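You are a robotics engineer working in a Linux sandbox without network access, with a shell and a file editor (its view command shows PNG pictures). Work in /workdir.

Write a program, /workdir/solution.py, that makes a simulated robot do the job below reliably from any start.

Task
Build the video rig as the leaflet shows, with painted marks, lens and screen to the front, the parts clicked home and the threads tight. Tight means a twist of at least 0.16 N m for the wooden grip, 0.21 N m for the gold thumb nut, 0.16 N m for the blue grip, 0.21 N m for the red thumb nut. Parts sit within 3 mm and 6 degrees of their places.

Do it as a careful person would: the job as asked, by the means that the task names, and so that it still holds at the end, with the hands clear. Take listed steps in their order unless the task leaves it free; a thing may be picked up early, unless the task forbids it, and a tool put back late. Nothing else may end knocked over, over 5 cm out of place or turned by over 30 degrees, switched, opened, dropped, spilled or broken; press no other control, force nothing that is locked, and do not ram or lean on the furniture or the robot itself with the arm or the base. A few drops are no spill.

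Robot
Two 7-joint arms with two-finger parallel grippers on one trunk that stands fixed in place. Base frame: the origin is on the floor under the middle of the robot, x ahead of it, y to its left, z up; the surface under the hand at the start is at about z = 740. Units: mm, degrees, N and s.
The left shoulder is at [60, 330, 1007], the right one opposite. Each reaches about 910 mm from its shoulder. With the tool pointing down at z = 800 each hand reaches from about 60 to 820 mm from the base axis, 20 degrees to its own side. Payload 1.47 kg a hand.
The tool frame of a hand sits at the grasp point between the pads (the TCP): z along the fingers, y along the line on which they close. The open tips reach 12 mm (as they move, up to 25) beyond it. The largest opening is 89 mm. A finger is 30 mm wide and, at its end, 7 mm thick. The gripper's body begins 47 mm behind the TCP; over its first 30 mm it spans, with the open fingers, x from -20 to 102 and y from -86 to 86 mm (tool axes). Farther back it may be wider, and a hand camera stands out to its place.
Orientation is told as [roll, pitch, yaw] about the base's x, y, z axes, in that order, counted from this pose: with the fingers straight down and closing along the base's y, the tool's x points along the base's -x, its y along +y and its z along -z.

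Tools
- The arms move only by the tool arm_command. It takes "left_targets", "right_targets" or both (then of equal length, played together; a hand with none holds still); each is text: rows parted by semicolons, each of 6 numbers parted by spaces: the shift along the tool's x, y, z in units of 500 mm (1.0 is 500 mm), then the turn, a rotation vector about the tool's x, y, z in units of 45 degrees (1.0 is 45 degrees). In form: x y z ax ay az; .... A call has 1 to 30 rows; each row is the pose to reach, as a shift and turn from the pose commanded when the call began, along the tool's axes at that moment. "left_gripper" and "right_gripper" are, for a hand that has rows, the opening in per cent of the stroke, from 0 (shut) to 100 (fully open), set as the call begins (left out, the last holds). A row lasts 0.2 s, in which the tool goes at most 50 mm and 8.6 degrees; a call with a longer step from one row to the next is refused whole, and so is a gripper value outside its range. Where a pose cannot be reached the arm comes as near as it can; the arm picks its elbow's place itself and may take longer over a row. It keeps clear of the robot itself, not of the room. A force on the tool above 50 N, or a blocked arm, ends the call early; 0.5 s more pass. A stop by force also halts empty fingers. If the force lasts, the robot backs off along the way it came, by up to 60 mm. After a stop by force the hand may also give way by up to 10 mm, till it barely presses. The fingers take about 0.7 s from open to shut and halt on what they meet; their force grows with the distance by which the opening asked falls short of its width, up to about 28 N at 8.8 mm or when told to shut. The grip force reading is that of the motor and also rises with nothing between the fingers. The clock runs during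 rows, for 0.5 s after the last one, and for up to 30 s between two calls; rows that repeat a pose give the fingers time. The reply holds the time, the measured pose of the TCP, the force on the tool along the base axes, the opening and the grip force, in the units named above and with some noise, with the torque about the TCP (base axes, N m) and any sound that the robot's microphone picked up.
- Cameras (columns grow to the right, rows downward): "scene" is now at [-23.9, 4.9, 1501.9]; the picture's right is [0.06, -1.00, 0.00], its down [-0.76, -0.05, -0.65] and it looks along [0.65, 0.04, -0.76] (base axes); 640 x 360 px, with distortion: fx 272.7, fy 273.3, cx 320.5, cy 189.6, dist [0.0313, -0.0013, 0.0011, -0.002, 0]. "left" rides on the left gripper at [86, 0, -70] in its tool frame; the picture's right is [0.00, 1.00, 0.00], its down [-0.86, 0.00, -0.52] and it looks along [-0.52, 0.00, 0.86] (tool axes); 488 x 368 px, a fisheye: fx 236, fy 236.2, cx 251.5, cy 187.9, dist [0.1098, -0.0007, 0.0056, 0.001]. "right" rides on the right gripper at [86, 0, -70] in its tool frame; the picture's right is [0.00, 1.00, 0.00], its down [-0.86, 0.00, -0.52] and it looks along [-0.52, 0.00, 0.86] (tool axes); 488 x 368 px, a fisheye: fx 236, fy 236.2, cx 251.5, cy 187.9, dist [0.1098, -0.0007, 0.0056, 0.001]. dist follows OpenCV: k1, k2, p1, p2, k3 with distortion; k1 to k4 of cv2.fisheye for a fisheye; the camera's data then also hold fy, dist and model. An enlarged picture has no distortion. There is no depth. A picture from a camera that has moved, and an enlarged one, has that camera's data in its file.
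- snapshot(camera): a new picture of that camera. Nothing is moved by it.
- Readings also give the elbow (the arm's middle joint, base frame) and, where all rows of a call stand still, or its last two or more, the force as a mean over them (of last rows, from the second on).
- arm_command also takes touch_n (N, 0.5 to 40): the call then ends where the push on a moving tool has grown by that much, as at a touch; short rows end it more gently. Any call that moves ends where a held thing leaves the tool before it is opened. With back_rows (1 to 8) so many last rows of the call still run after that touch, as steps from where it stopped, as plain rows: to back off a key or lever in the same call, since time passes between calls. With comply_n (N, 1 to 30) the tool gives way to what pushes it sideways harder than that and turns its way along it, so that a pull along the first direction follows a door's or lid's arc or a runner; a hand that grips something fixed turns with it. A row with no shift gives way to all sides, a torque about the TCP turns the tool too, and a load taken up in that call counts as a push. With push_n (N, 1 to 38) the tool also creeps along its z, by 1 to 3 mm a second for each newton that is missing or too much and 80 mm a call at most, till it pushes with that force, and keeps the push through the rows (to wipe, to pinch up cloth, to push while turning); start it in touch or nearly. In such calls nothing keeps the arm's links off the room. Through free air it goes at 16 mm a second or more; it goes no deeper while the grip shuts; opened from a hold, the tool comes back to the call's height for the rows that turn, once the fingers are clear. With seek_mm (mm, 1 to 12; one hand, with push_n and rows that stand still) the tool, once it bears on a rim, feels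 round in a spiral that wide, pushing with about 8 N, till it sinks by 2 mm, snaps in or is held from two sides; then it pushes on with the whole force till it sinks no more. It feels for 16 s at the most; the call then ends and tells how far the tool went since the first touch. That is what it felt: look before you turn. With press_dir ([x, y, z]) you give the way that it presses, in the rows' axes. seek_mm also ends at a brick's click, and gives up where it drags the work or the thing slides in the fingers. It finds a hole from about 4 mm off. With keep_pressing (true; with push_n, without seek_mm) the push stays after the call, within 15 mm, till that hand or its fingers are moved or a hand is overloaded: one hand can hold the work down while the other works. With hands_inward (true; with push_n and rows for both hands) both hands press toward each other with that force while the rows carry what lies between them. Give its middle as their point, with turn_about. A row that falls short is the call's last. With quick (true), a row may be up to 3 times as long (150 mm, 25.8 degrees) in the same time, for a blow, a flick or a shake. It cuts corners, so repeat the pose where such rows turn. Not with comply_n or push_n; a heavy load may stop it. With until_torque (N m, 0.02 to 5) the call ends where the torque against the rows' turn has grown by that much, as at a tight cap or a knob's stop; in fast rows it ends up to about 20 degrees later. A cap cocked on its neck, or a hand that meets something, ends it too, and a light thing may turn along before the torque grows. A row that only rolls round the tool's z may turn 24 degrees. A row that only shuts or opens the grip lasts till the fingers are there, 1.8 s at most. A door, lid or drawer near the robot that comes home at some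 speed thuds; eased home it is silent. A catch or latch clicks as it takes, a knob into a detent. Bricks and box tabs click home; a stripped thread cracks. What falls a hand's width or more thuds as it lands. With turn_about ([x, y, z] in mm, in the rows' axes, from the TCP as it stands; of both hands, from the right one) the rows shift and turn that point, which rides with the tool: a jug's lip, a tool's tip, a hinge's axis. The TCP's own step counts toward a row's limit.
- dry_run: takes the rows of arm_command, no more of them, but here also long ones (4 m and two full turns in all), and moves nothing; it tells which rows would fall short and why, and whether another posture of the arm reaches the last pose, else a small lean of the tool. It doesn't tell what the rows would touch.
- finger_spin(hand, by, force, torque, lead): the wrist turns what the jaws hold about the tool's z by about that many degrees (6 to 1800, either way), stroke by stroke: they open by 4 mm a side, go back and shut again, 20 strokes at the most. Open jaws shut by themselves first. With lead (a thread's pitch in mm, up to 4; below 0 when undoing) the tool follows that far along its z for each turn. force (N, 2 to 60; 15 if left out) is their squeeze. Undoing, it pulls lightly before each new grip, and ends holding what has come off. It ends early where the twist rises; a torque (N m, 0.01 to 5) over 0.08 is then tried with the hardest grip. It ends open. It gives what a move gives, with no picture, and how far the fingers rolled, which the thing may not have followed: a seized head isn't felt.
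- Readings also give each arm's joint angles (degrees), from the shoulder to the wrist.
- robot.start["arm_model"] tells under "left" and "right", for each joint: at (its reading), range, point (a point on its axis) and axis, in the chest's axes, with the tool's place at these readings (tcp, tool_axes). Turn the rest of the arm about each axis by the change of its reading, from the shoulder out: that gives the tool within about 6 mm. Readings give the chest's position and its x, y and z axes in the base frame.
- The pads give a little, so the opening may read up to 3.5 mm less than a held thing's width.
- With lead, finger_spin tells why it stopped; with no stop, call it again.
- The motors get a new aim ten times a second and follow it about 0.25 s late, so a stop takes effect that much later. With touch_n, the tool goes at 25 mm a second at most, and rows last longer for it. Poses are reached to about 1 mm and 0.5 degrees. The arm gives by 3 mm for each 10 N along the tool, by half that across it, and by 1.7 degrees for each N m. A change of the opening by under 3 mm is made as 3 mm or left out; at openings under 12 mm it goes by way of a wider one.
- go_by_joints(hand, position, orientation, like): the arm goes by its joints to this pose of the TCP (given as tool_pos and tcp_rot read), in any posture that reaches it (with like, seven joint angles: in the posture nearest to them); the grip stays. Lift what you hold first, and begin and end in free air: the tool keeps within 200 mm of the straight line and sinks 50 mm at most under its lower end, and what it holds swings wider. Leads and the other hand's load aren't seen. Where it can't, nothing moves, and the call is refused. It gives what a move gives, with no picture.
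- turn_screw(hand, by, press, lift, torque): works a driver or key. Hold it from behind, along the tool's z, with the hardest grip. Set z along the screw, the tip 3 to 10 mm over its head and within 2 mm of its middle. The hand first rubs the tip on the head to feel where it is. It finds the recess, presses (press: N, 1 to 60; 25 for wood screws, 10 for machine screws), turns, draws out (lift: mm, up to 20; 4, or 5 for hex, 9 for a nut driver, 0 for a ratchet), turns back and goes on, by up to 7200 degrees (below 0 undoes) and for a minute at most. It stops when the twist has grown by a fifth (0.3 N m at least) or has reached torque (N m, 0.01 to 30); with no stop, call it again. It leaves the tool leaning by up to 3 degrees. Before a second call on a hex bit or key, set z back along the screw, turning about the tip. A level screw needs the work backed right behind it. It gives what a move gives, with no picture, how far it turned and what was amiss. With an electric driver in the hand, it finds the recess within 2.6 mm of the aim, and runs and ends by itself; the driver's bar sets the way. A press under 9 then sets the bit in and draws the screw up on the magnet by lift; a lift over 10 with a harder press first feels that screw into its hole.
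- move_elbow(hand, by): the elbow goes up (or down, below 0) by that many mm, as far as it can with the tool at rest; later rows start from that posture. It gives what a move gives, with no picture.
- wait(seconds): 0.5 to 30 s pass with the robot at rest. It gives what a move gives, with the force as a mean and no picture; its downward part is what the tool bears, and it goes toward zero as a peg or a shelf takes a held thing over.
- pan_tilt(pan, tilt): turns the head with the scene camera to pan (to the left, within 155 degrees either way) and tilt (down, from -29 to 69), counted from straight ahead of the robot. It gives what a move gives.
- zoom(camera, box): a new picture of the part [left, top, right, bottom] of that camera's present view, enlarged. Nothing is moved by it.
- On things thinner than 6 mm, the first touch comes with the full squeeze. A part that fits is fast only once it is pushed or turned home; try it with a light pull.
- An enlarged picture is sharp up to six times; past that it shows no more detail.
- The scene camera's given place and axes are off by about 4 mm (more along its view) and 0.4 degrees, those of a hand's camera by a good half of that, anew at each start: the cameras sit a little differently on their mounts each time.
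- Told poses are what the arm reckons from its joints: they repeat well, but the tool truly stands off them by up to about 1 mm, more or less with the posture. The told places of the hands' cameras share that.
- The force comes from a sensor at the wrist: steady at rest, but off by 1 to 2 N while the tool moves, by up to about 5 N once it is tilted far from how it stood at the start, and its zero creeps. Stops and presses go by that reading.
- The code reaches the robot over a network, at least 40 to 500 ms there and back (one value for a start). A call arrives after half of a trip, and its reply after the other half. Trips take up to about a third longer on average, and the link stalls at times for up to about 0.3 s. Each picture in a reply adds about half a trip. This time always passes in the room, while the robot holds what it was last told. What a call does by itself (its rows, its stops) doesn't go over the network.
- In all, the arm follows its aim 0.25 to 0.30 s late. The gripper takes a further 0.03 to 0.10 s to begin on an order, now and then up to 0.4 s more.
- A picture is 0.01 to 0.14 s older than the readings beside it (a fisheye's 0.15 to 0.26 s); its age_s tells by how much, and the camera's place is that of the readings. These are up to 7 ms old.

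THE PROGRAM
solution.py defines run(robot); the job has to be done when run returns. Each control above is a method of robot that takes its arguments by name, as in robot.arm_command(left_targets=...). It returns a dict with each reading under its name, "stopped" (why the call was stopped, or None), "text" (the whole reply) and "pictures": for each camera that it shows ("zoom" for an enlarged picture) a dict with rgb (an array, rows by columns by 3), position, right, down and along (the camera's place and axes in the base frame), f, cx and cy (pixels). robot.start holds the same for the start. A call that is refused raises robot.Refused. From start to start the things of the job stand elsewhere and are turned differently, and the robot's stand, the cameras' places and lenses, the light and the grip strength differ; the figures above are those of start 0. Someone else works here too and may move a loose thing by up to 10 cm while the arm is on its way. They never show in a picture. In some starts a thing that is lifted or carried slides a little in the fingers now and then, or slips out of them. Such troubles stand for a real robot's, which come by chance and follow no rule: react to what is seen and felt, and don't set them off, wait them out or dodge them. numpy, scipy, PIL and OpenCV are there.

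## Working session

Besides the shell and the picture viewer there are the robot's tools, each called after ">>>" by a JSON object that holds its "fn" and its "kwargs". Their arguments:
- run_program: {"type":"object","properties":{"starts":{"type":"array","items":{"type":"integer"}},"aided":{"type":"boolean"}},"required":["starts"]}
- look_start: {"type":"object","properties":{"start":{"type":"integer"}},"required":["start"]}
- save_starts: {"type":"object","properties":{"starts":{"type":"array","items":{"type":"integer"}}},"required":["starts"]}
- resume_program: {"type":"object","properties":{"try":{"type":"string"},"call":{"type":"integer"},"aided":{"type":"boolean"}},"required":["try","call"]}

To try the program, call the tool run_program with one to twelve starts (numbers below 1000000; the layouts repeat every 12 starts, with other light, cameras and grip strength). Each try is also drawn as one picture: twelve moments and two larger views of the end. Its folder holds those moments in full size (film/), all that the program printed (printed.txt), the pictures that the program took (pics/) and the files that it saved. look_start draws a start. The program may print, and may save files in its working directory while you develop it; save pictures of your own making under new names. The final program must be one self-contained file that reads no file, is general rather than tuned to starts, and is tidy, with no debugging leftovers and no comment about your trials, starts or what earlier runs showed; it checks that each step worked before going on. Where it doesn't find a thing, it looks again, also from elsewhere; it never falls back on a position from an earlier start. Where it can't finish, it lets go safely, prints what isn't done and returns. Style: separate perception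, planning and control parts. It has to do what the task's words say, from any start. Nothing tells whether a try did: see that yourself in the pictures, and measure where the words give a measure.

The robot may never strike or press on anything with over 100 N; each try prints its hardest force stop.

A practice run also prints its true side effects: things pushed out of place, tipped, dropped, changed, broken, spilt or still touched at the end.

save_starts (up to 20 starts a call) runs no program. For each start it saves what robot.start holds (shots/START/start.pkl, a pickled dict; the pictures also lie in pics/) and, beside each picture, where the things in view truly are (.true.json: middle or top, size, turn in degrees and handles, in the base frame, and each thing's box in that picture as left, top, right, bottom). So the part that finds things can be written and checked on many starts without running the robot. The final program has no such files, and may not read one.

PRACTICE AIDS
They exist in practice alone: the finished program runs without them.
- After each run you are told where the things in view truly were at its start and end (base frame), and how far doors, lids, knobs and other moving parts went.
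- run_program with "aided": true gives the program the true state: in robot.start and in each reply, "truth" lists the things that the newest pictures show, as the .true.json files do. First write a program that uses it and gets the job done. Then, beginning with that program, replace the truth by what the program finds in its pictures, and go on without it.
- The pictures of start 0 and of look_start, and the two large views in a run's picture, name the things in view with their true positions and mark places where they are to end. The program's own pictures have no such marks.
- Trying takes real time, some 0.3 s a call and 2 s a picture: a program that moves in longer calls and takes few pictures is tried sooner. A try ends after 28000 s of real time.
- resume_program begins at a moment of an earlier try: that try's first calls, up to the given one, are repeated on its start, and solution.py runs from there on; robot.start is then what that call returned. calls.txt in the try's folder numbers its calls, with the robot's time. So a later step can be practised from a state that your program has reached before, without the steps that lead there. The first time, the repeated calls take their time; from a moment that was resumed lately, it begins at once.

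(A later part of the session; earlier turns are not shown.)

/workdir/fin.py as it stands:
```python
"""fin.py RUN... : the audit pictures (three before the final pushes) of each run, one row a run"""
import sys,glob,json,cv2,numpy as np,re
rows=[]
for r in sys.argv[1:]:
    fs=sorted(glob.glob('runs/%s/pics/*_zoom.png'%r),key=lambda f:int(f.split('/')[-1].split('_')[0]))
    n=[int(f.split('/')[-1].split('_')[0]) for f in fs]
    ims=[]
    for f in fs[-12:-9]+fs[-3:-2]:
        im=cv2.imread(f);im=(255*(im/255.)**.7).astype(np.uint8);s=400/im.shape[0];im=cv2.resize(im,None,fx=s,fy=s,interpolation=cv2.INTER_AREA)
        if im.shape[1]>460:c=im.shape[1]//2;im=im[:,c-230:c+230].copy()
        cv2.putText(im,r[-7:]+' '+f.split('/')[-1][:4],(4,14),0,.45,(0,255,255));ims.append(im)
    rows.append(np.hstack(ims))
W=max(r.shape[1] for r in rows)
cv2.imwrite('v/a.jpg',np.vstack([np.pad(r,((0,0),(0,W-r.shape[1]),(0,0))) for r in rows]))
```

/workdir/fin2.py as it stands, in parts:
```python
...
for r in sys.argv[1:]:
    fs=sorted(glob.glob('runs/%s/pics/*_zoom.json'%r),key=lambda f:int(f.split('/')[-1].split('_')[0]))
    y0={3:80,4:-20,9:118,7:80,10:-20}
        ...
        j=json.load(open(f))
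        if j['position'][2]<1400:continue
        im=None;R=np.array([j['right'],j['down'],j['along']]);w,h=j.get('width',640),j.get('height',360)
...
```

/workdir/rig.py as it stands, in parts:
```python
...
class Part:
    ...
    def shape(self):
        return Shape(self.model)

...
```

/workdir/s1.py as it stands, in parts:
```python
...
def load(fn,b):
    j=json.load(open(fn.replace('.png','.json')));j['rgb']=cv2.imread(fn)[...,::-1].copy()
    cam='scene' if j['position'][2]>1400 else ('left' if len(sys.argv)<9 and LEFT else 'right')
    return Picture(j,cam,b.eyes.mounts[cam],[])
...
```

```bash
cd /workdir; free -m; cat /sys/fs/cgroup/memory.max /sys/fs/cgroup/memory.peak 2>/dev/null; cat /sys/fs/cgroup/memory.events 2>/dev/null; dmesg 2>/dev/null | tail -5; ps aux --sort=-rss | head -8 | cut -c1-200; df -h /workdir /tmp | cat; for s in 1064 11074; do echo == $s; ls -la --time-style=full-iso runs/038_start$s; cat runs/038_start$s/printed.txt; tail -4 runs/038_start$s/calls.txt; ls -la --time-style=full-iso runs/038_start$s/pics | tail -3; done; ls -d runs/038*; sed -n 56,64p runs/038_start3066/calls.txt; sed -n 56,64p runs/037_start56/calls.txt
```

```text
               total        used        free      shared  buff/cache   available
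Mem:            3984         382        2980          13         875        3602
Swap:              0           0           0
USER       PID %CPU %MEM    VSZ   RSS TTY      STAT START   TIME COMMAND
root         1  0.7  0.3  69492 15640 ?        S<Ll Dec26   9:06 /process_api --firecracker-init --addr 0.0.0.0:2024 --max-ws-buffer-size 32768 --block-local-connections --log-vsock-port 5002 --contro
agent    21608  0.0  0.1   7112  4224 ?        R    19:24   0:00 ps aux --sort=-rss
agent    21610  0.0  0.0   7696  3424 ?        S    19:24   0:00 cut -c1-200
agent    21599  0.0  0.0   6144  3372 ?        S    19:24   0:00 bash /dev/fd/3
agent    21609  0.0  0.0   7696  3272 ?        S    19:24   0:00 head -8
agent      446  0.0  0.0   6144  3260 ?        Ss   Dec26   0:01 bash /dev/fd/3
Filesystem      Size  Used Avail Use% Mounted on
/dev/vda        252G   22G   60G  27% /
/dev/vda        252G   22G   60G  27% /
== 1064
total 1504
drwxr-xr-x  4 agent agent    4096 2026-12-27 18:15:23.523599353 +0000 .
drwxr-xr-x 97 agent agent    4096 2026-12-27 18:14:36.387601469 +0000 ..
-rw-r--r--  1 agent agent    1133 1970-01-01 00:00:00.000000000 +0000 calls.txt
drwxr-xr-x  2 agent agent    4096 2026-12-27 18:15:23.035599375 +0000 film
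-rw-r--r--  1 agent agent 1335305 1970-01-01 00:00:00.000000000 +0000 film.png
drwxr-xr-x  2 agent agent    4096 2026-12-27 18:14:55.346727712 +0000 pics
-rw-r--r--  1 agent agent       0 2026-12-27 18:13:48.640521170 +0000 printed.txt
-rw-r--r--  1 agent agent  177536 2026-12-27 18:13:48.336678718 +0000 solution.py
56 85.7 s arm_command
57 85.9 s zoom
58 87.3 s arm_command
59 91.0 s go_by_joints
-rw-r--r-- 1 agent agent 328434 1970-01-01 00:00:00.000000000 +0000 065_zoom.png
-rw-r--r-- 1 agent agent    194 1970-01-01 00:00:00.000000000 +0000 070_zoom.json
-rw-r--r-- 1 agent agent 332720 1970-01-01 00:00:00.000000000 +0000 070_zoom.png
== 11074
total 1492
drwxr-xr-x  4 agent agent    4096 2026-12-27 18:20:46.175584863 +0000 .
drwxr-xr-x 97 agent agent    4096 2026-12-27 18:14:36.387601469 +0000 ..
-rw-r--r--  1 agent agent    1130 1970-01-01 00:00:00.000000000 +0000 calls.txt
drwxr-xr-x  2 agent agent    4096 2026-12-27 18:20:45.411584897 +0000 film
-rw-r--r--  1 agent agent 1326950 1970-01-01 00:00:00.000000000 +0000 film.png
drwxr-xr-x  2 agent agent    4096 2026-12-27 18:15:23.853784948 +0000 pics
-rw-r--r--  1 agent agent       0 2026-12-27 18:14:11.471602588 +0000 printed.txt
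-rw-r--r--  1 agent agent  177536 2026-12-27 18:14:11.111953753 +0000 solution.py
56 76.9 s arm_command
57 77.1 s zoom
58 78.7 s arm_command
59 81.7 s go_by_joints
-rw-r--r-- 1 agent agent 312258 1970-01-01 00:00:00.000000000 +0000 063_zoom.png
-rw-r--r-- 1 agent agent    193 1970-01-01 00:00:00.000000000 +0000 068_zoom.json
-rw-r--r-- 1 agent agent 320547 1970-01-01 00:00:00.000000000 +0000 068_zoom.png
runs/038_start10073
runs/038_start1064
runs/038_start11074
runs/038_start12075
runs/038_start2065
runs/038_start3066
runs/038_start4067
runs/038_start5068
runs/038_start6069
runs/038_start7070
runs/038_start8071
runs/038_start9072
56 93.5 s arm_command
57 93.9 s zoom
58 95.7 s arm_command
59 99.7 s go_by_joints
60 100.1 s dry_run
61 104.7 s arm_command
62 105.5 s zoom
63 106.6 s zoom
64 134.9 s arm_command
56 92.5 s arm_command
57 92.8 s zoom
58 94.4 s arm_command
59 98.3 s go_by_joints
60 128.6 s dry_run
61 133.0 s arm_command
62 133.3 s zoom
63 133.8 s zoom
64 147.9 s dry_run
```

```bash
cd /workdir && python3 fin.py 038_start5068 038_start7070 038_start3066 038_start4067; cat runs/038_start5068/printed.txt; ls runs/038_start5068/film; grep -n "finger_spin" runs/038_start5068/calls.txt
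```

```text
Setback with the bubble level: it slipped out of the fingers.
Setback with the wooden grip: the hand was stopped: stopped in row 7 (right hand): the held thing left the tool; the commanded pose is now the measured one.
Setback with the monitor: it does not go in.
The rig is built.
00_0s.png
01_44s.png
02_91s.png
03_280s.png
04_442s.png
05_687s.png
06_948s.png
07_1177s.png
08_1535s.png
09_2201s.png
10_2707s.png
11_3171s.png
531:531 1335.2 s finger_spin
532:532 1371.3 s finger_spin
582:582 1534.9 s finger_spin
583:583 1571.4 s finger_spin
654:654 1771.1 s finger_spin
655:655 1833.6 s finger_spin
656:656 1860.0 s finger_spin
690:690 1982.9 s finger_spin
691:691 2044.2 s finger_spin
692:692 2069.9 s finger_spin
```

View /workdir/v/a.jpg

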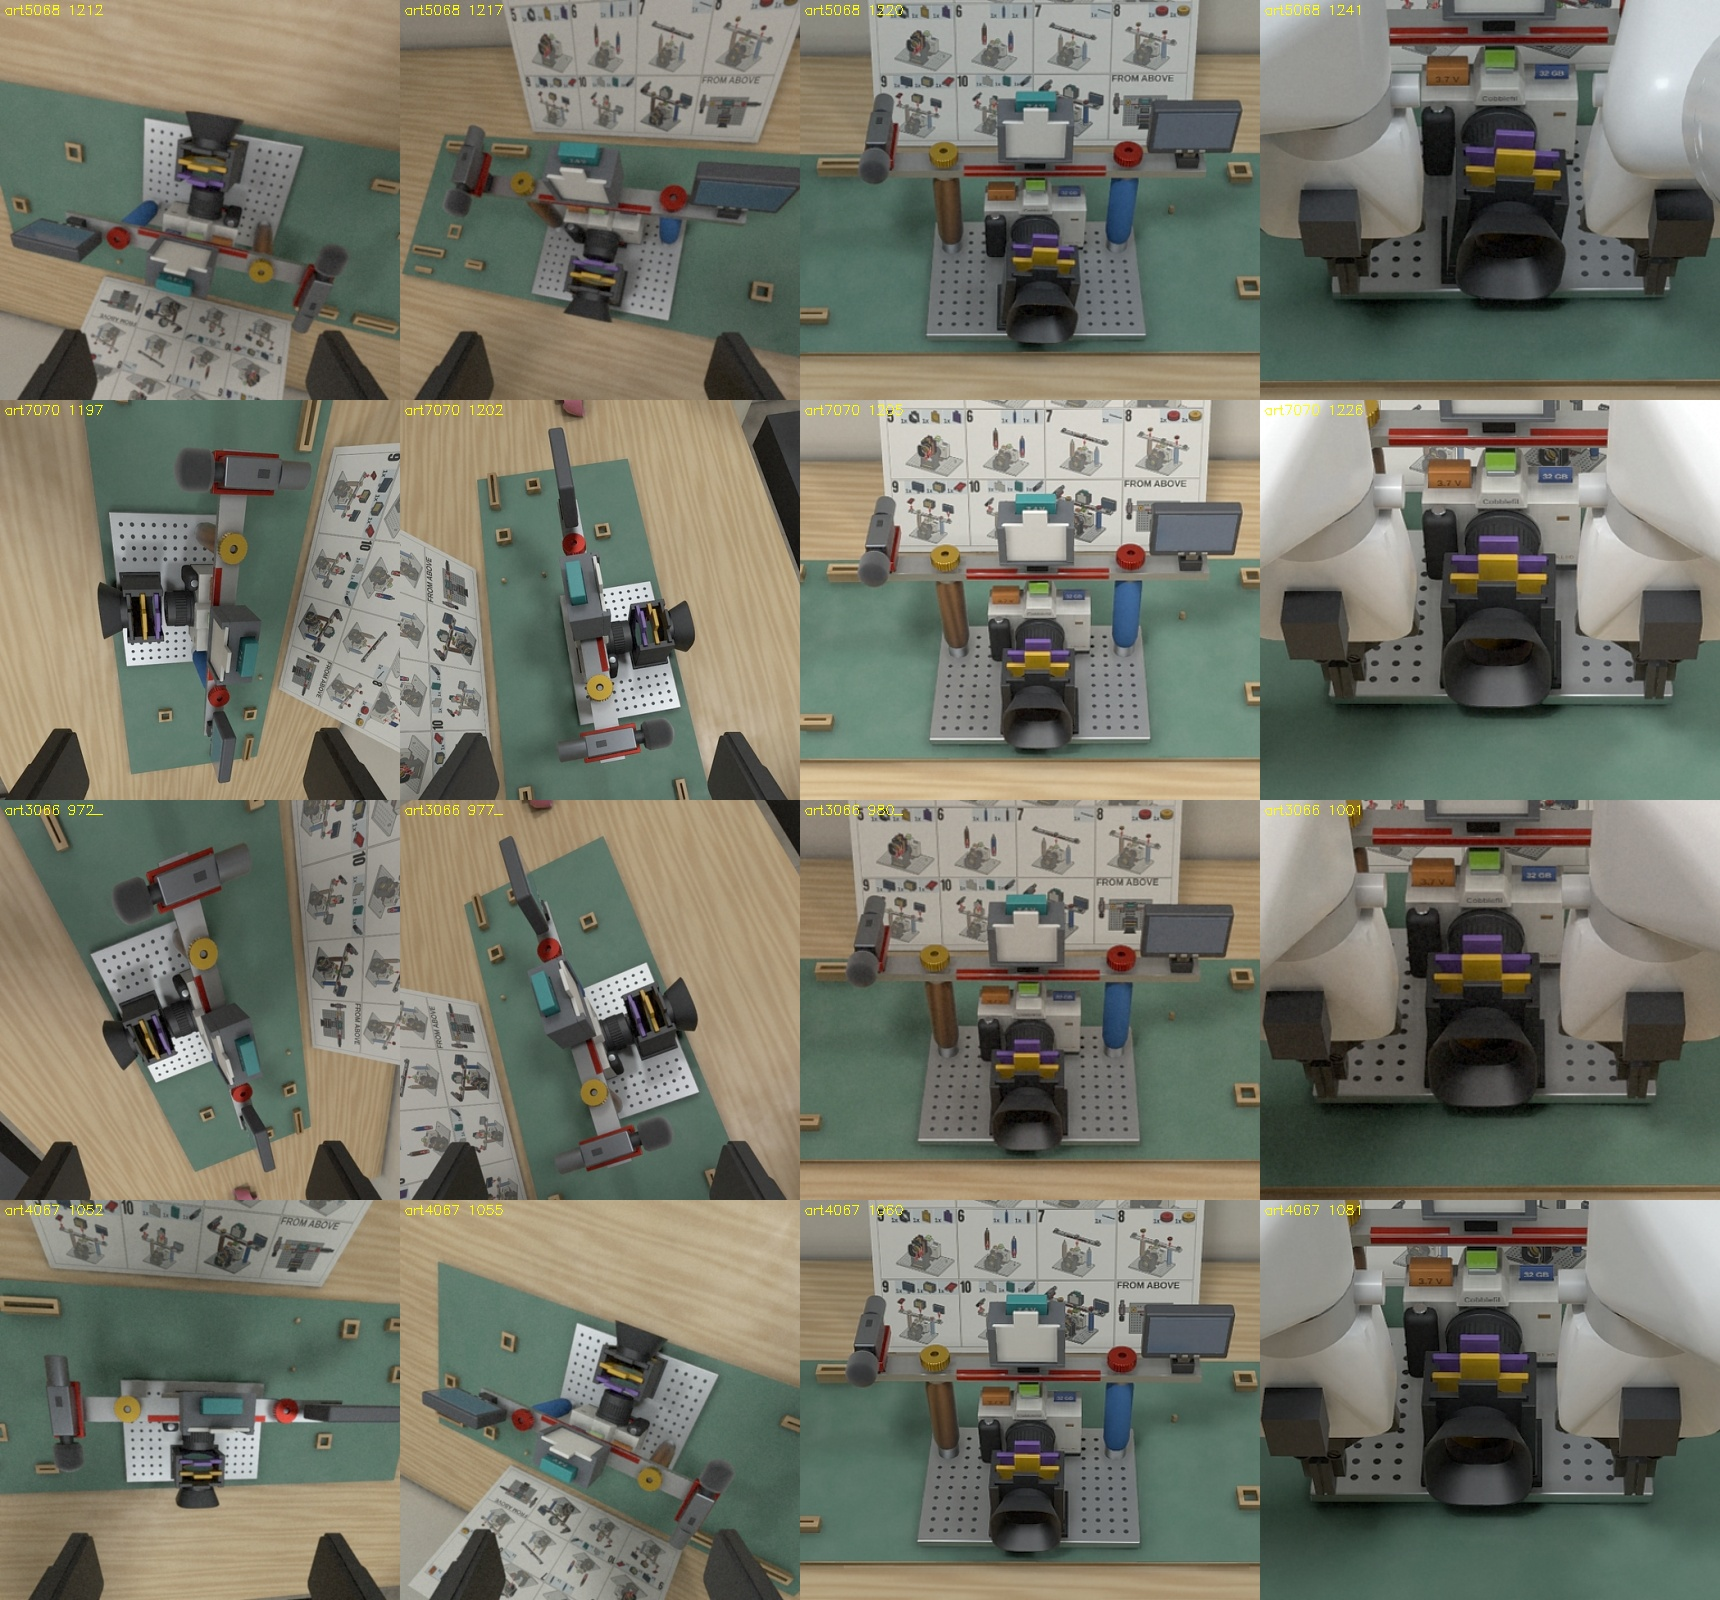

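```bash
cd /workdir && cat > hs.py <<'EOF'
"""hs.py RUN x y z half [from to]: crops of head zooms that show the place"""
import sys,glob,json,cv2,numpy as np
r=sys.argv[1];P=np.array(list(map(float,sys.argv[2:5])));half=float(sys.argv[5]);lo,hi=map(int,sys.argv[6:8]);step=int(sys.argv[8]) if len(sys.argv)>8 else 1
fs=sorted(glob.glob('runs/%s/pics/*_zoom.json'%r),key=lambda f:int(f.split('/')[-1].split('_')[0]))
ims=[]
for f in fs:
    n=int(f.split('/')[-1].split('_')[0]);j=json.load(open(f))
    if j['position'][2]<1400 or not lo<=n<=hi:continue
    R=np.array([j['right'],j['down'],j['along']]);q=R@(P-j['position']);u=np.array([j['cx'],j['cy']])+j['f']*q[:2]/q[2]
    if not(20<u[0]<620 and 10<u[1]<350):continue
    im=cv2.imread(f[:-4]+'png');s=130/(half*j['f']/q[2])
    im=cv2.warpAffine((255*(im/255.)**.6).astype(np.uint8),np.array([[s,0,130-s*u[0]],[0,s,130-s*u[1]]]),(260,260),flags=cv2.INTER_CUBIC)
    cv2.putText(im,str(n),(4,14),0,.5,(0,255,255));ims.append(im)
ims=ims[::step];print(len(ims));ims+=[ims[0]*0]*(-len(ims)%7)
cv2.imwrite('v/a.jpg',np.vstack([np.hstack(ims[i:i+7]) for i in range(0,len(ims),7)]))
EOF
python3 hs.py 038_start5068 540 -20 810 75 80 1220
```

```text
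39
```

View /workdir/v/a.jpg

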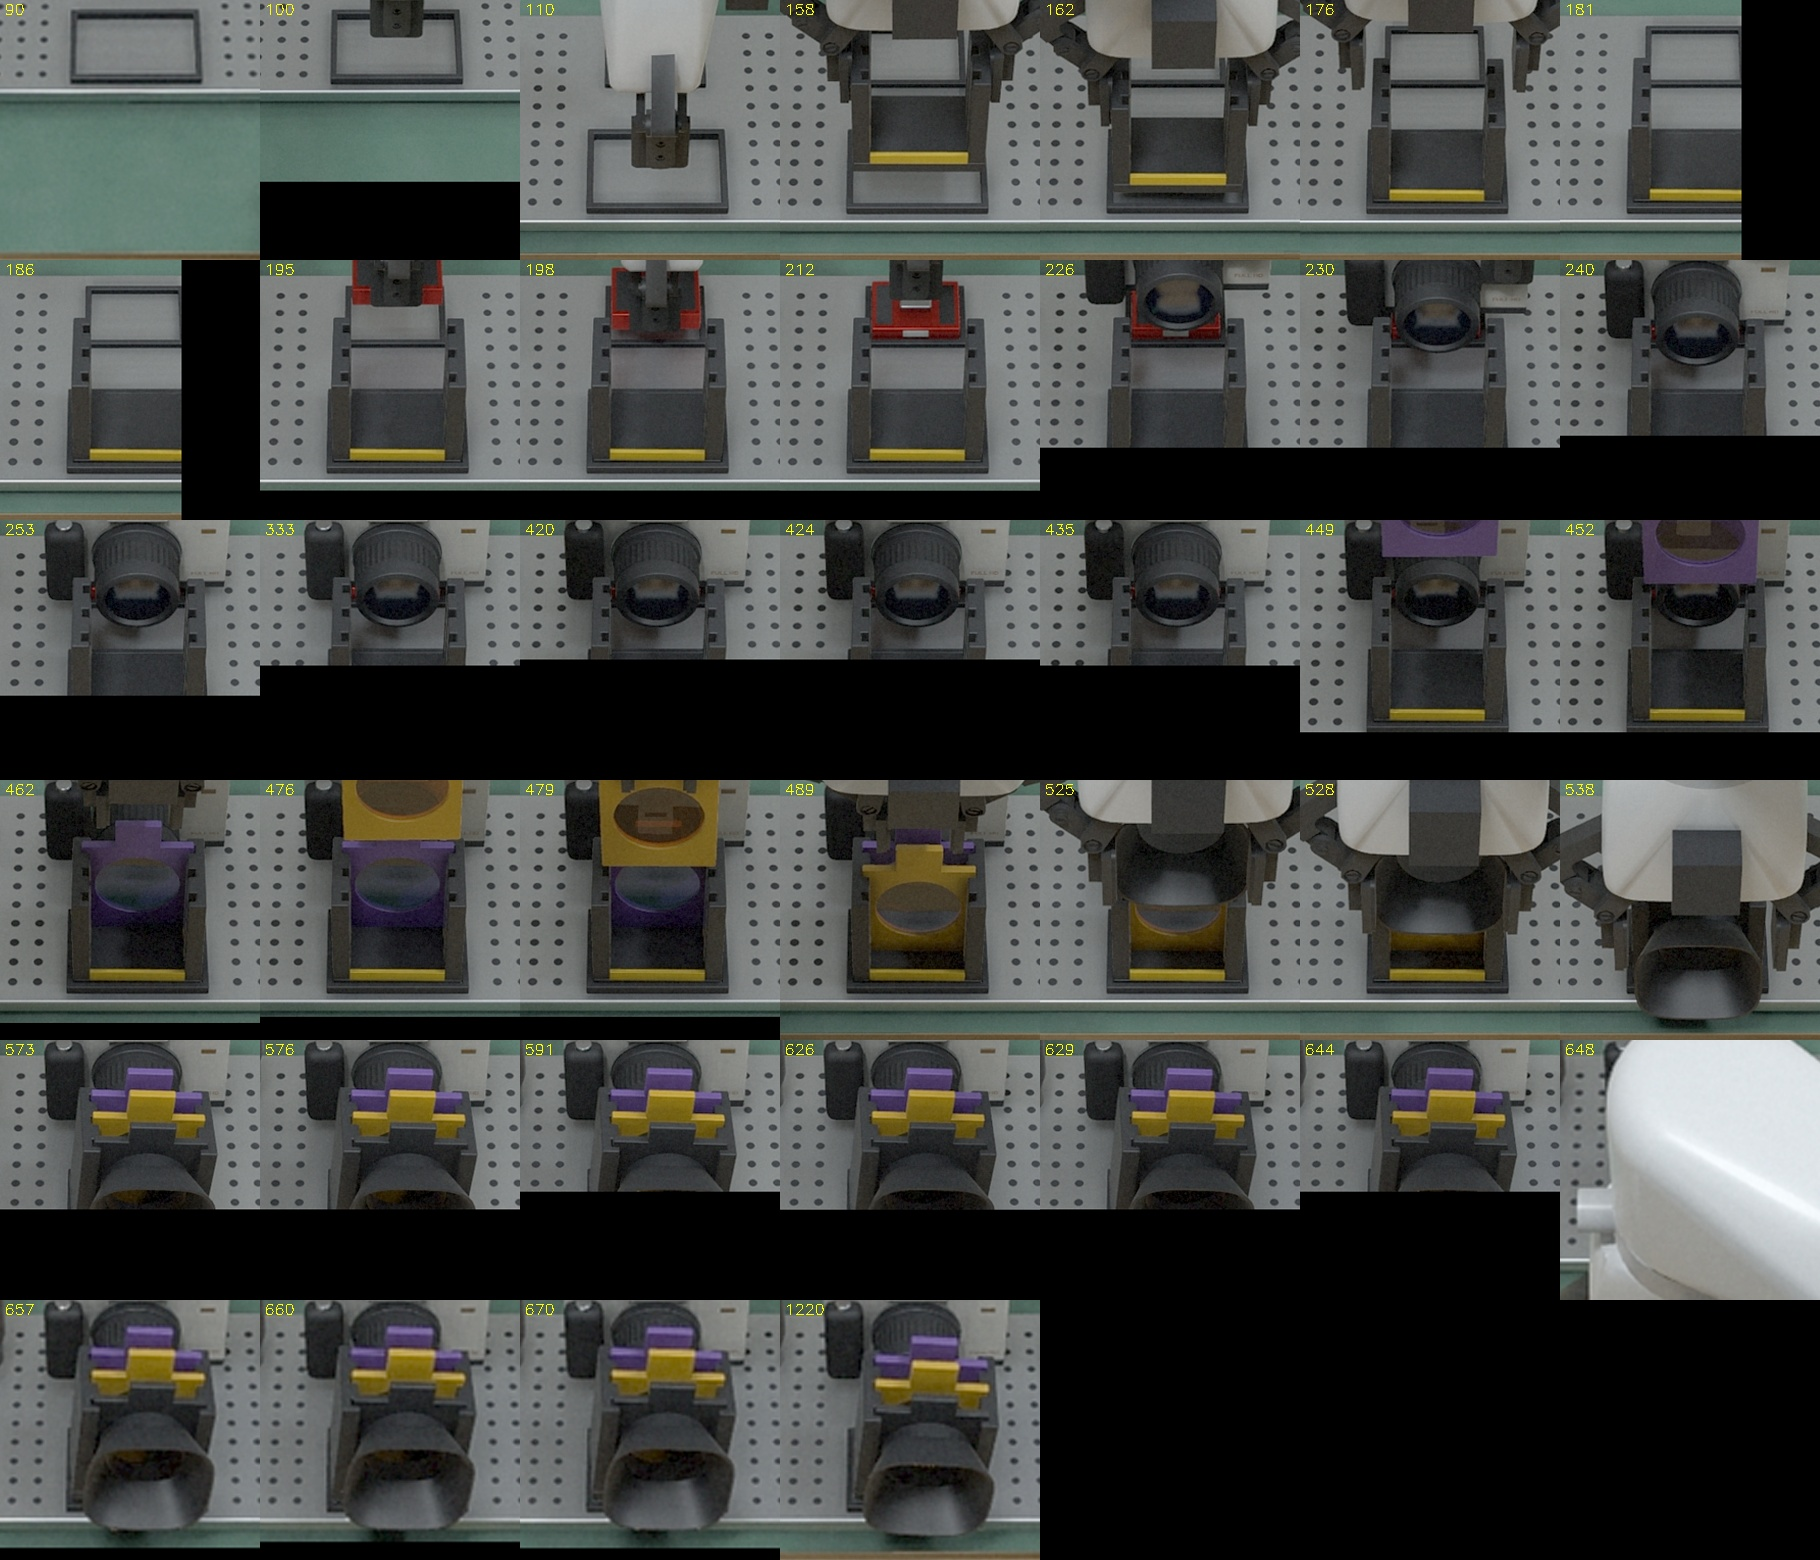

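```bash
cd /workdir && cat src/g_control.py
```

```text
# ======================================================================================================
# Control
# ======================================================================================================

class Slipped(Trouble):
    """The hand has lost what it held."""


class Caught(Trouble):
    """A part does not come along when it is lifted."""


class Arms:
    """The robot's readings and its moves."""

    def __init__(self, robot):
        self.robot, self.readings = robot, robot.start
        self.calls, self.clicks, self.pressing = 0, 0, 0.0

    def call(self, name, **arguments):
        """Runs a control of the robot, and returns why it stopped early, if it did."""
        try:
            reply = getattr(self.robot, name)(**arguments)
        except self.robot.Refused as refusal:
            raise Trouble(str(refusal)) from refusal
        self.readings = {**self.readings, **reply}
        self.calls += 1
        self.clicks += bool(re.search(r"heard:.*(snap|click)", reply["text"]))
        return reply["stopped"]

    def tool(self, hand):
        turn = Rotation.from_euler("xyz", self.readings[f"{hand}_tcp_rot"], degrees=True).as_matrix()
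        return pose(self.readings[f"{hand}_tool_pos"], turn @ DOWN)

    def opening(self, hand):
        return float(np.clip(self.readings[f"{hand}_gripper_width"], 0, STROKE))

    def bearing(self, hand):
        """The upward force on the tool, as the sensor reads it; its zero creeps."""
        return self.readings[f"{hand}_contact_force"][2]

    def is_twisted(self, hand):
        """Whether the arm has wandered into a posture in which it soon comes to the end of a joint."""
        joints = self.readings[f"{hand}_joint angles"]
        return abs(joints[0]) > 115 or abs(joints[2]) > 85 or joints[5] < 0

    def bodies(self, camera):
        """The convex bodies of the robot that may stand in this camera's way."""
        found, cube = [], corners(np.array([[(-55.0,) * 3, (55.0,) * 3]]))[0]
        for hand in HANDS:
            tool, boxes = self.tool(hand), hand_boxes(self.opening(hand))
            if hand == camera:
                boxes = finger_boxes(self.opening(hand))
                boxes[:, 0, 2] = np.maximum(boxes[:, 0, 2], -85)
            elif camera == "scene":
                joints = [shoulder(hand), self.readings[f"{hand}_elbow"], posture(hand, tool)[2], apply(tool, -250 * Z)]
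                found += [np.vstack([a + cube, b + cube]) for a, b in zip(joints, joints[1:])]
            elif gap(tool, self.tool(camera))[0] > 250:
                continue
            found += list(apply(tool, np.vstack([corners(boxes), corners(boxes) * [1, -1, 1]])))
        return found

    @staticmethod
    def rows(steps):
        """The text of the rows; steps holds, by hand, the poses to pass in the frame of the tool as it stands."""
        tables = {hand: np.c_[poses[:, :3, 3] / 500, rotvec(poses[:, :3, :3]) / 45] for hand, poses in steps.items()}
        return {f"{hand}_targets": ";".join(" ".join(f"{value:.6f}" for value in row) for row in table)
                for hand, table in tables.items()}

    def command(self, steps, opening=None, **options):
        if opening is not None:
            options.update({f"{hand}_gripper": float(np.clip(100 * opening / STROKE, 0, 100)) for hand in steps})
        return self.call("arm_command", **self.rows(steps), **options)

    def follow(self, hand, poses, opening=None, rehearse=False, **options):
        """Passes through the poses; returns why it stopped early, if it did."""
        start = self.tool(hand)
        while len(poses):
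            steps = inv(start) @ poses[:30]
            steps = steps[np.maximum.accumulate(gap(steps, np.eye(4))[1]) < 168]
            if rehearse:
                misses = re.findall(r"short by ([\d.]+) mm and ([\d.]+)", self.robot.dry_run(**self.rows({hand: steps}))["text"])
                if np.greater(np.array(misses, float).reshape(-1, 2), (6, 2.5)).any():
                    raise OutOfReach("the arm cannot go that way")
            stopped = self.command({hand: steps}, opening, **options)
            if stopped:
                return stopped
            start, poses, opening = poses[len(steps) - 1], poses[len(steps):], None
        return None

    def move(self, hand, T, step=30.0, **options):
        return self.follow(hand, line(self.tool(hand), T, step), **options)

    def stay(self, hand, rows=2, opening=None, **options):
        return self.command({hand: np.tile(np.eye(4), (rows, 1, 1))}, opening, **options)

    def push(self, hand, force, rows=6):
        """Presses straight down with this force, giving way to the sides."""
        self.pressing = force
        self.stay(hand, rows, push_n=force, comply_n=1, press_dir=(-self.tool(hand)[2, :3]).tolist())

    def press(self, hand, forces, floor):
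        """Presses harder and harder, till there is a click or the tool has sunk to this level."""
        clicks = self.clicks
        for force in forces:
            if self.clicks == clicks and self.tool(hand)[2, 3] > floor:
                self.push(hand, force, 8)

    def ease_off(self, hand):
        """Takes the push away in steps; the bent arm would skid if it straightened at once."""
        while self.pressing > 1:
            self.push(hand, 0.42 * self.pressing if self.pressing > 4.5 else 1)

    def go_by_joints(self, hand, T):
        """Takes up a pose in free air with the elbow up and the wrist unwound."""
        away = T[:3, 3] - shoulder(hand)
        like = [-SIDE[hand] * np.degrees(np.arctan2(away[1], away[0])), 10, 0, 100, 0, 70, SIDE[hand] * posture(hand, T)[1]]
        turn = Rotation.from_matrix(T[:3, :3] @ DOWN).as_euler("xyz", degrees=True)
        self.call("go_by_joints", hand=hand, position=T[:3, 3].tolist(), orientation=turn.tolist(), like=np.array(like).tolist())


class Eyes:
    """Takes enlarged pictures of places in the room."""

    def __init__(self, arms):
        self.arms = arms
        self.lenses = dict(arms.robot.start["pictures"])
        self.mounts = {camera: np.eye(4) for camera in ("scene",) + HANDS}
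        self.casts = dict.fromkeys(self.mounts)

    def learn_casts(self, pictures):
        """Learns each camera's colour cast from pictures of the table."""
        self.casts = {camera: np.median([colour_cast(p) for p in pictures if p.camera == camera], 0) for camera in self.casts}
        for picture in pictures:
            picture.cast = self.casts[picture.camera]

    def face_table(self):
        self.arms.call("pan_tilt", pan=0, tilt=50)
        self.lenses["scene"] = self.arms.robot.snapshot(camera="scene")["pictures"]["scene"]

    def bounds(self, camera, points):
        """The corners of the box that points take up in a camera's plain picture."""
        lens = self.lenses[camera]
        if camera == "scene":
            local = (points - lens["position"]) @ np.c_[lens["right"], lens["down"], lens["along"]]
            flat = local[:, :2] / local[:, 2:]
        else:
            local = apply(inv(self.arms.tool(camera) @ HAND_CAMERA), points)
            flat = unit(local[:, :2]) * np.radians(np.minimum(angle(local, Z), 42))[:, None]
        pixels = flat * (1 + lens["dist"][0] * np.sum(flat ** 2, 1, keepdims=True)) * lens["f"] + [lens["cx"], lens["cy"]]
        return pixels.min(0), pixels.max(0)

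    def picture(self, camera, low, high):
        size = np.array(self.lenses[camera]["rgb"].shape[1::-1])
        half = np.clip((high - low) / 2, size / 12 if camera == "scene" else 50, size / 2)
        middle = np.clip((low + high) / 2, half, size - half)
        shot = self.arms.robot.zoom(camera=camera, box=np.r_[middle - half, middle + half].round().astype(int).tolist())
        return Picture(shot["pictures"]["zoom"], camera, self.mounts[camera], self.casts[camera], self.arms.bodies(camera))

    def close_up(self, camera, place, radius):
        return self.picture(camera, *self.bounds(camera, place + radius * sphere(40)))

    def tiles(self, camera, region, levels, columns, rows):
        """Pictures that together cover a region of the table."""
        low, high = self.bounds(camera, np.array(list(itertools.product(*region, levels)), float))
        low, high = np.maximum(low, 0), np.minimum(high, self.lenses[camera]["rgb"].shape[1::-1])
        size = (high - low) / [columns, rows]
        return [self.picture(camera, low + size * cell - 2, low + size * cell + size + 2)
                for cell in itertools.product(range(columns), range(rows))]


def parked(hand):
    return upright_tool((300, 620 * SIDE[hand], 1060), 180 + 50 * SIDE[hand])


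@dataclass
class Grip:
    """A part in a hand; its pose is in the tool's frame."""
    hand: str
    load: Thing
    grasp: np.record


class Hands:
    """Moves the hands about the scene, one at a time, and takes and leaves things."""

    def __init__(self, arms, scene):
        self.arms, self.scene = arms, scene
        self.grip = None

    def held(self):
        return Thing(self.grip.load.part, self.arms.tool(self.grip.hand) @ self.grip.load.pose)

    def check_grip(self):
        """Raises Slipped if the fingers have closed on nothing; the part is then lost."""
        if self.grip and self.arms.opening(self.grip.hand) < max(self.grip.grasp.width - 6, 0.3 * self.grip.grasp.width):
            self.scene.lost[self.grip.load.part] = self.held()
            self.grip = None
            raise Slipped("it slipped out of the fingers")

    def is_parked(self, hand):
        return gap(self.arms.tool(hand), parked(hand))[0] < 20

    def park(self, hand):
        with suppress(OutOfReach):
            if not self.is_parked(hand):
                self.go(hand, parked(hand))
        if not self.is_parked(hand) or self.arms.is_twisted(hand):
            self.unwind(hand)

    def unwind(self, hand):
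        """Parks the hand by way of its joints, high above everything, which gives the arm its plain posture back."""
        arms = self.arms
        if not self.is_parked(hand):
            arms.follow(hand, way_up(hand, arms.tool(hand), self.scene.obstacles(), arms.opening(hand)))
        for share in (0.0, 0.5, 1.0):
            if share:
                arms.call("move_elbow", hand=hand, by=300)
                away = (arms.tool(hand)[:3, 3] - shoulder(hand)) * [1, 1, 0]
                arms.move(hand, shifted(arms.tool(hand), share * (380 * unit(away) - away)), 40)
            with suppress(Trouble):
                arms.go_by_joints(hand, parked(hand))
                break
        self.check_grip()

    def go(self, hand, T, opening=None):
        """Goes to a pose over the things that are in the way."""
        arms = self.arms
        load = self.grip.load if self.grip and self.grip.hand == hand else None
        other = [apply(arms.tool(OTHER[hand]), hand_points(round(arms.opening(OTHER[hand]))))]
        obstacles = self.scene.obstacles(extra=other + ([self.held().skin] if self.grip and not load else []))
        path = route(hand, arms.tool(hand), T, obstacles, max(arms.opening(hand), opening or 0), load)
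        stopped = arms.follow(hand, np.array([*path, T]), opening, rehearse=True)
        self.check_grip()
        if stopped:
            raise Trouble(f"the hand was stopped: {stopped}")
        if np.greater(gap(arms.tool(hand), T), (12, 5)).any():
            raise OutOfReach("the hand did not get there")

    def reach(self, hand, T, opening=None):
        """The same, if need be in another posture."""
        try:
            self.go(hand, T, opening)
        except OutOfReach:
            self.unwind(hand)
            self.go(hand, T, opening)

    def travel(self, hand, T, opening=None):
        """The same once the other hand is out of the way."""
        self.park(OTHER[hand])
        if self.arms.is_twisted(hand) and not self.grip:
            self.park(hand)
        self.reach(hand, T, opening)

    def withdraw(self, hand, by=45.0):
        """Draws the hand back along its fingers."""
        self.arms.move(hand, raised(hand, backed(self.arms.tool(hand), by), 0), 15)

    def reach_in(self, hand, tool, grasp):
        """From in front of a part: brings the open fingers round it; tells whether they are left pressing on the ground."""
        arms = self.arms
        advance = fingertip(grasp.width) - fingertip(arms.opening(hand))
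        arms.move(hand, backed(tool, STANDOFF - 22))
        arms.move(hand, backed(tool, 6 if grasp.skim else 1), 5, touch_n=4)
        if grasp.skim and gap(arms.tool(hand), tool)[0] < 8:
            arms.move(hand, backed(tool, -advance - 4), 1, touch_n=2)
            if advance > 1:
                arms.move(hand, backed(arms.tool(hand), advance - 0.4))
        if gap(arms.tool(hand), tool)[0] > 4.5:
            raise Trouble("the fingers met something on their way in")
        if grasp.skim and advance <= 1:
            arms.stay(hand, 4, push_n=8)
            return True
        if gap(arms.tool(hand), tool)[0] > 0.9 and not grasp.skim:
            arms.move(hand, tool)
        return False

    def pinch(self, hand, thing, grasp):
        """From in front of a thing: reaches in and shuts the fingers on it; returns the grip."""
        arms = self.arms
        pressing = self.reach_in(hand, thing.pose @ grasp.pose, grasp)
        arms.stay(hand, 1, grasp.width - 10)
        local = inv(arms.tool(hand)) @ thing.pose
        if pressing:
            arms.move(hand, backed(arms.tool(hand), 5))
        if not -4.5 < arms.opening(hand) - grasp.width < 2.5 or arms.opening(hand) < 0.3 * grasp.width:
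            arms.stay(hand, 1, arms.opening(hand) + 14)
            raise Trouble("the fingers did not find it as thick as it is")
        squared = turned(local, aligning(local[:3, :3] @ grasp.pose[:3, 1], Y), apply(local, grasp.centre))
        return Grip(hand, Thing(thing.part, shifted(squared, -apply(squared, grasp.centre)[1] * Y)), grasp)

    def grasp(self, hand, thing, grasp):
        self.grip = self.pinch(hand, thing, grasp)
        del self.scene.loose[thing.part]

    def take(self, hand, thing, grasp):
        self.grasp(hand, thing, grasp)
        if not self.lift(LIFT):
            self.arms.stay(hand, 3, comply_n=1)
            if self.lift(LIFT):
                return
            self.arms.move(hand, thing.pose @ grasp.pose, 4, touch_n=6)
            self.let_go()
            raise Caught("it is caught on something")

    def take_over(self, hand, grasp):
        """From in front of the held part: takes it from the other hand, which then leaves."""
        giver, self.grip = self.grip, self.pinch(hand, self.held(), grasp)
        self.arms.stay(giver.hand, 1, giver.grasp.width + 11)
        self.withdraw(giver.hand, STANDOFF)
        self.park(giver.hand)

    def lift(self, by):
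        """Raises the held part; tells whether it came along freely."""
        arms, hand = self.arms, self.grip.hand
        arms.ease_off(hand)
        stopped = arms.move(hand, raised(hand, shifted(arms.tool(hand), by * Z), 0), 7, touch_n=5 + 2 * self.grip.load.part.bulk[1])
        self.check_grip()
        return not stopped

    def let_go(self, spread=None):
        """Opens the fingers and takes down where the part was left."""
        thing, (hand, width) = self.held(), (self.grip.hand, self.grip.grasp.width)
        self.arms.stay(hand, 1, width + (spread or release_spread(width)))
        self.scene.loose[thing.part], self.grip = thing, None
        return thing

    def set_down(self, T):
        """From above: lowers the held part onto the ground in this pose, lets go and withdraws."""
        arms, hand = self.arms, self.grip.hand
        tool = T @ inv(self.grip.load.pose)
        arms.move(hand, shifted(tool, 4 * Z), 6, touch_n=4) or arms.move(hand, shifted(tool, -5 * Z), 1.2, touch_n=2.5)
        self.check_grip()
        thing = self.let_go(11.0)
        thing.pose = come_to_rest(thing, self.scene.ground)
        self.withdraw(hand, STANDOFF)

    def height(self, seat):
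        return self.held().pose[2, 3] - seat[2, 3]

    def engage(self, seat, deepest, offsets):
        """From above its seat: lowers the held part into the mouth, trying beside it if it lands on the rim; tells if it is in."""
        arms, hand, part = self.arms, self.grip.hand, self.grip.load.part
        tool, clicks = seat @ inv(self.grip.load.pose), arms.clicks
        inside = part.entry - (2 if part.entry - part.travel < SHALLOW else 4)
        for offset in offsets:
            aim = shifted(tool, seat[:3, :2] @ offset)
            arms.move(hand, shifted(aim, (part.entry + 4) * Z), 8)
            arms.move(hand, shifted(aim, max(part.entry - 7, deepest) * Z), 1.5, touch_n=3)
            arms.press(hand, (4, 9, 15) if part.entry < SHALLOW else (4,), tool[2, 3] + inside - 1)
            self.check_grip()
            if arms.clicks > clicks or self.height(seat) < inside or not self.lift(4):
                return True
        self.lift(HOVER - 4)
        return False

    def lower(self, seat, deepest):
        """Slides the held part down its seat to this height; where it binds, it is pushed and gives way to the sides."""
        arms, hand, part = self.arms, self.grip.hand, self.grip.load.part
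        for _ in range(4):
            if self.height(seat) > deepest + 1.5:
                arms.ease_off(hand)
                if arms.move(hand, shifted(arms.tool(hand), (deepest - self.height(seat)) * Z), 3, touch_n=4):
                    arms.push(hand, 5)
                    if self.height(seat) < deepest + (CATCH if part.joint == "click" else 7):
                        break

    def insert(self, seat, rise, offsets):
        """Puts the held part in, down to this height over its seat or till it clicks; tells whether it went in."""
        arms, hand, part = self.arms, self.grip.hand, self.grip.load.part
        deepest, clicks = max(rise, part.travel), arms.clicks
        if not self.engage(seat, deepest, offsets):
            return False
        if part.entry >= SHALLOW and arms.clicks == clicks:
            self.lower(seat, deepest)
        if rise == 0 and arms.clicks == clicks:
            centred = part.joint == "click" and np.linalg.norm(self.grip.grasp.centre[:2] - part.press[:2]) < 12
            forces = [force for force in ((5, 10, 15, 20, 25) if centred else (4,)) if force > arms.pressing]
            arms.press(hand, forces, arms.tool(hand)[2, 3] - self.height(seat) - 2.5)
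        arms.ease_off(hand)
        self.check_grip()
        if part.joint == "slide" and self.height(seat) > rise + 0.4 * part.entry:
            raise Trouble("it jams on its way in")
        return True

    def press_home(self, hand, tool, forces):
        """From above: presses with shut fingertips, harder and harder; returns how far above this pose they stopped."""
        arms = self.arms
        arms.move(hand, shifted(tool, -2 * Z), 1.5, touch_n=3)
        arms.press(hand, forces, tool[2, 3] - 5)
        arms.ease_off(hand)
        height = arms.tool(hand)[2, 3] - tool[2, 3]
        arms.move(hand, raised(hand, shifted(arms.tool(hand), 45 * Z), 0), 12)
        return height

    def drag(self, hand, tool, end):
        """From in front of the first pose: puts shut fingertips on a part, and slides it along the ground to the second."""
        arms = self.arms
        zero = float(np.clip(arms.bearing(hand), -3, 6))
        arms.move(hand, backed(tool, 8), 8, touch_n=3)
        for _ in range(4):
            if arms.bearing(hand) > zero + 1.5 or not arms.move(hand, shifted(tool, -6 * Z), 1.5, touch_n=2):
                break
        arms.push(hand, zero + 4.5)
        arms.move(hand, end @ inv(tool) @ arms.tool(hand), 4, push_n=zero + 4.5, press_dir=(-arms.tool(hand)[2, :3]).tolist())
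        arms.ease_off(hand)
        self.withdraw(hand, STANDOFF)

    def screw_on(self, torque):
        """Starts the held part on its thread under a light push, then spins it till it is tight."""
        arms, hand = self.arms, self.grip.hand
        arms.push(hand, 6)
        arms.command({hand: pose(R=rot(np.outer(np.arange(1, 13) * 13.5, Z)))}, push_n=6, comply_n=1)
        arms.ease_off(hand)
        for _ in range(4):
            if arms.call("finger_spin", hand=hand, by=900, force=20, torque=torque, lead=THREAD_PITCH):
                break
        tight = "torque asked for" in arms.readings["text"]
        self.let_go(8.0)
        return tight

    def push_plate(self, goal):
        """From in front of its edge: slides the base plate to this pose with both hands."""
        arms, plate = self.arms, self.scene.rig[PLATE].pose
        for hand in HANDS:
            arms.move(hand, shifted(plate @ pushing_pose(hand), 4 * plate[:3, 0]), 2, touch_n=2)
        stations = line(plate, goal, 6, 1) @ inv(plate)
        for chunk in np.array_split(stations, len(stations) // 31 + 1):
            tools = {hand: arms.tool(hand) for hand in HANDS}
            motions = chunk @ plate @ inv(self.scene.rig[PLATE].pose)
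            arms.command({hand: inv(tool) @ motions @ tool for hand, tool in tools.items()}, touch_n=35)
            middle = np.mean([arms.tool(hand)[:3, 3] - tool[:3, 3] for hand, tool in tools.items()], 0)
            self.scene.move_rig(shifted(pose(self.scene.rig[PLATE].pose[:3, 3], (chunk[-1] @ plate)[:3, :3]), middle))
        arms.command({hand: inv(arms.tool(hand)) @ shifted(arms.tool(hand), -12 * goal[:3, 0])[None] for hand in HANDS})


def ring(radius, count):
    turns = np.arange(count) * 2 * np.pi / count
    return list(radius * np.c_[np.cos(turns), np.sin(turns)])


SHALLOW = 9.0               # in joints less deep than this, the catch begins right at the mouth
CATCH = 22.0                # in deeper ones it may begin this far above the seat
THREAD_PITCH = 1.27
SEARCHES = [np.zeros(2)] + ring(1.0, 4), [np.zeros(2)] + ring(1.9, 6)
```

```bash
cd /workdir && sed -n 484,532p runs/038_start5068/calls.txt | tr '\n' ';'; echo; ls runs/038_start5068/pics | grep -E '^5[2-7][0-9]_.*png' | tr '\n' ' '; python3 - <<'EOF'
import glob,json,cv2,numpy as np
fs=sorted(glob.glob('/workdir/runs/038_start5068/pics/5[2-7][0-9]_zoom.png'))
ims=[]
for f in fs:
    n=int(f.split('/')[-1][:3])
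    if n<524 or n>574:continue
    j=json.load(open(f[:-3]+'json'));print(n,np.round(j['position']),np.round(j['along'],2))
    im=cv2.imread(f);im=(255*(im/255.)**.6).astype(np.uint8);h,w=im.shape[:2];im=im[(h-360)//2:(h+360)//2,(w-400)//2:(w+400)//2].copy()
    cv2.putText(im,str(n),(4,14),0,.5,(0,255,255));ims.append(im)
ims+=[ims[0]*0]*(-len(ims)%4)
cv2.imwrite('/workdir/v/a.jpg',np.vstack([np.hstack(ims[i:i+4]) for i in range(0,len(ims),4)]))
EOF
```

```text
484 1161.7 s arm_command;485 1162.1 s zoom;486 1162.8 s zoom;487 1167.1 s dry_run;488 1169.5 s arm_command;489 1171.5 s dry_run;490 1177.3 s arm_command;491 1177.8 s zoom;492 1178.4 s zoom;493 1190.7 s arm_command;494 1193.3 s arm_command;495 1194.8 s arm_command;496 1197.0 s arm_command;497 1198.0 s dry_run;498 1202.9 s arm_command;499 1203.3 s zoom;500 1204.0 s zoom;501 1206.9 s arm_command;502 1209.3 s arm_command;503 1210.7 s arm_command;504 1212.6 s arm_command;505 1214.0 s dry_run;506 1220.6 s arm_command;507 1224.5 s go_by_joints;508 1225.1 s dry_run;509 1229.5 s arm_command;510 1230.0 s zoom;511 1230.6 s zoom;512 1233.8 s arm_command;513 1236.4 s arm_command;514 1237.8 s arm_command;515 1239.9 s arm_command;516 1240.9 s dry_run;517 1246.7 s arm_command;518 1247.2 s zoom;519 1247.9 s zoom;520 1250.8 s arm_command;521 1251.3 s zoom;522 1252.0 s zoom;523 1254.2 s arm_command;524 1256.8 s arm_command;525 1259.4 s arm_command;526 1261.6 s arm_command;527 1263.8 s arm_command;528 1267.2 s arm_command;529 1269.5 s arm_command;530 1271.7 s arm_command;531 1335.2 s finger_spin;532 1371.3 s finger_spin;
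524_zoom.png 525_zoom.png 527_zoom.png 528_zoom.png 537_zoom.png 538_zoom.png 544_zoom.png 545_zoom.png 552_zoom.png 553_zoom.png 563_zoom.png 564_zoom.png 572_zoom.png 573_zoom.png 575_zoom.png 576_zoom.png 524 [571. -19. 988.] [-0.52  0.   -0.86]
525 [ -24.    0. 1501.] [ 0.64  0.   -0.77]
527 [574. -20. 961.] [-0.52  0.01 -0.85]
528 [ -24.    0. 1501.] [ 0.64  0.   -0.77]
537 [572. -20. 928.] [-0.52  0.01 -0.85]
538 [ -24.    0. 1501.] [ 0.64  0.   -0.77]
544 [ 659. -128.  851.] [ 0.3  -0.83 -0.48]
545 [ -24.    0. 1501.] [ 0.64  0.   -0.77]
552 [330. -37. 921.] [-0.13  0.46 -0.88]
553 [ -24.    0. 1501.] [ 0.64  0.   -0.77]
563 [383. -60. 991.] [-0.37  0.37 -0.85]
564 [ -24.    0. 1501.] [ 0.64  0.   -0.77]
572 [659. 163. 997.] [-0.13 -0.5  -0.86]
573 [ -24.    0. 1501.] [ 0.64  0.   -0.77]Traceback (most recent call last):
  File "<stdin>", line 11, in <module>
    return _nx.concatenate(arrs, 1, dtype=dtype, casting=casting)
           ~~~~~~~~~~~~~~~^^^^^^^^^^^^^^^^^^^^^^^^^^^^^^^^^^^^^^^
ValueError: all the input array dimensions except for the concatenation axis must match exactly, but along dimension 0, the array at index 0 has size 360 and the array at index 1 has size 1
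```

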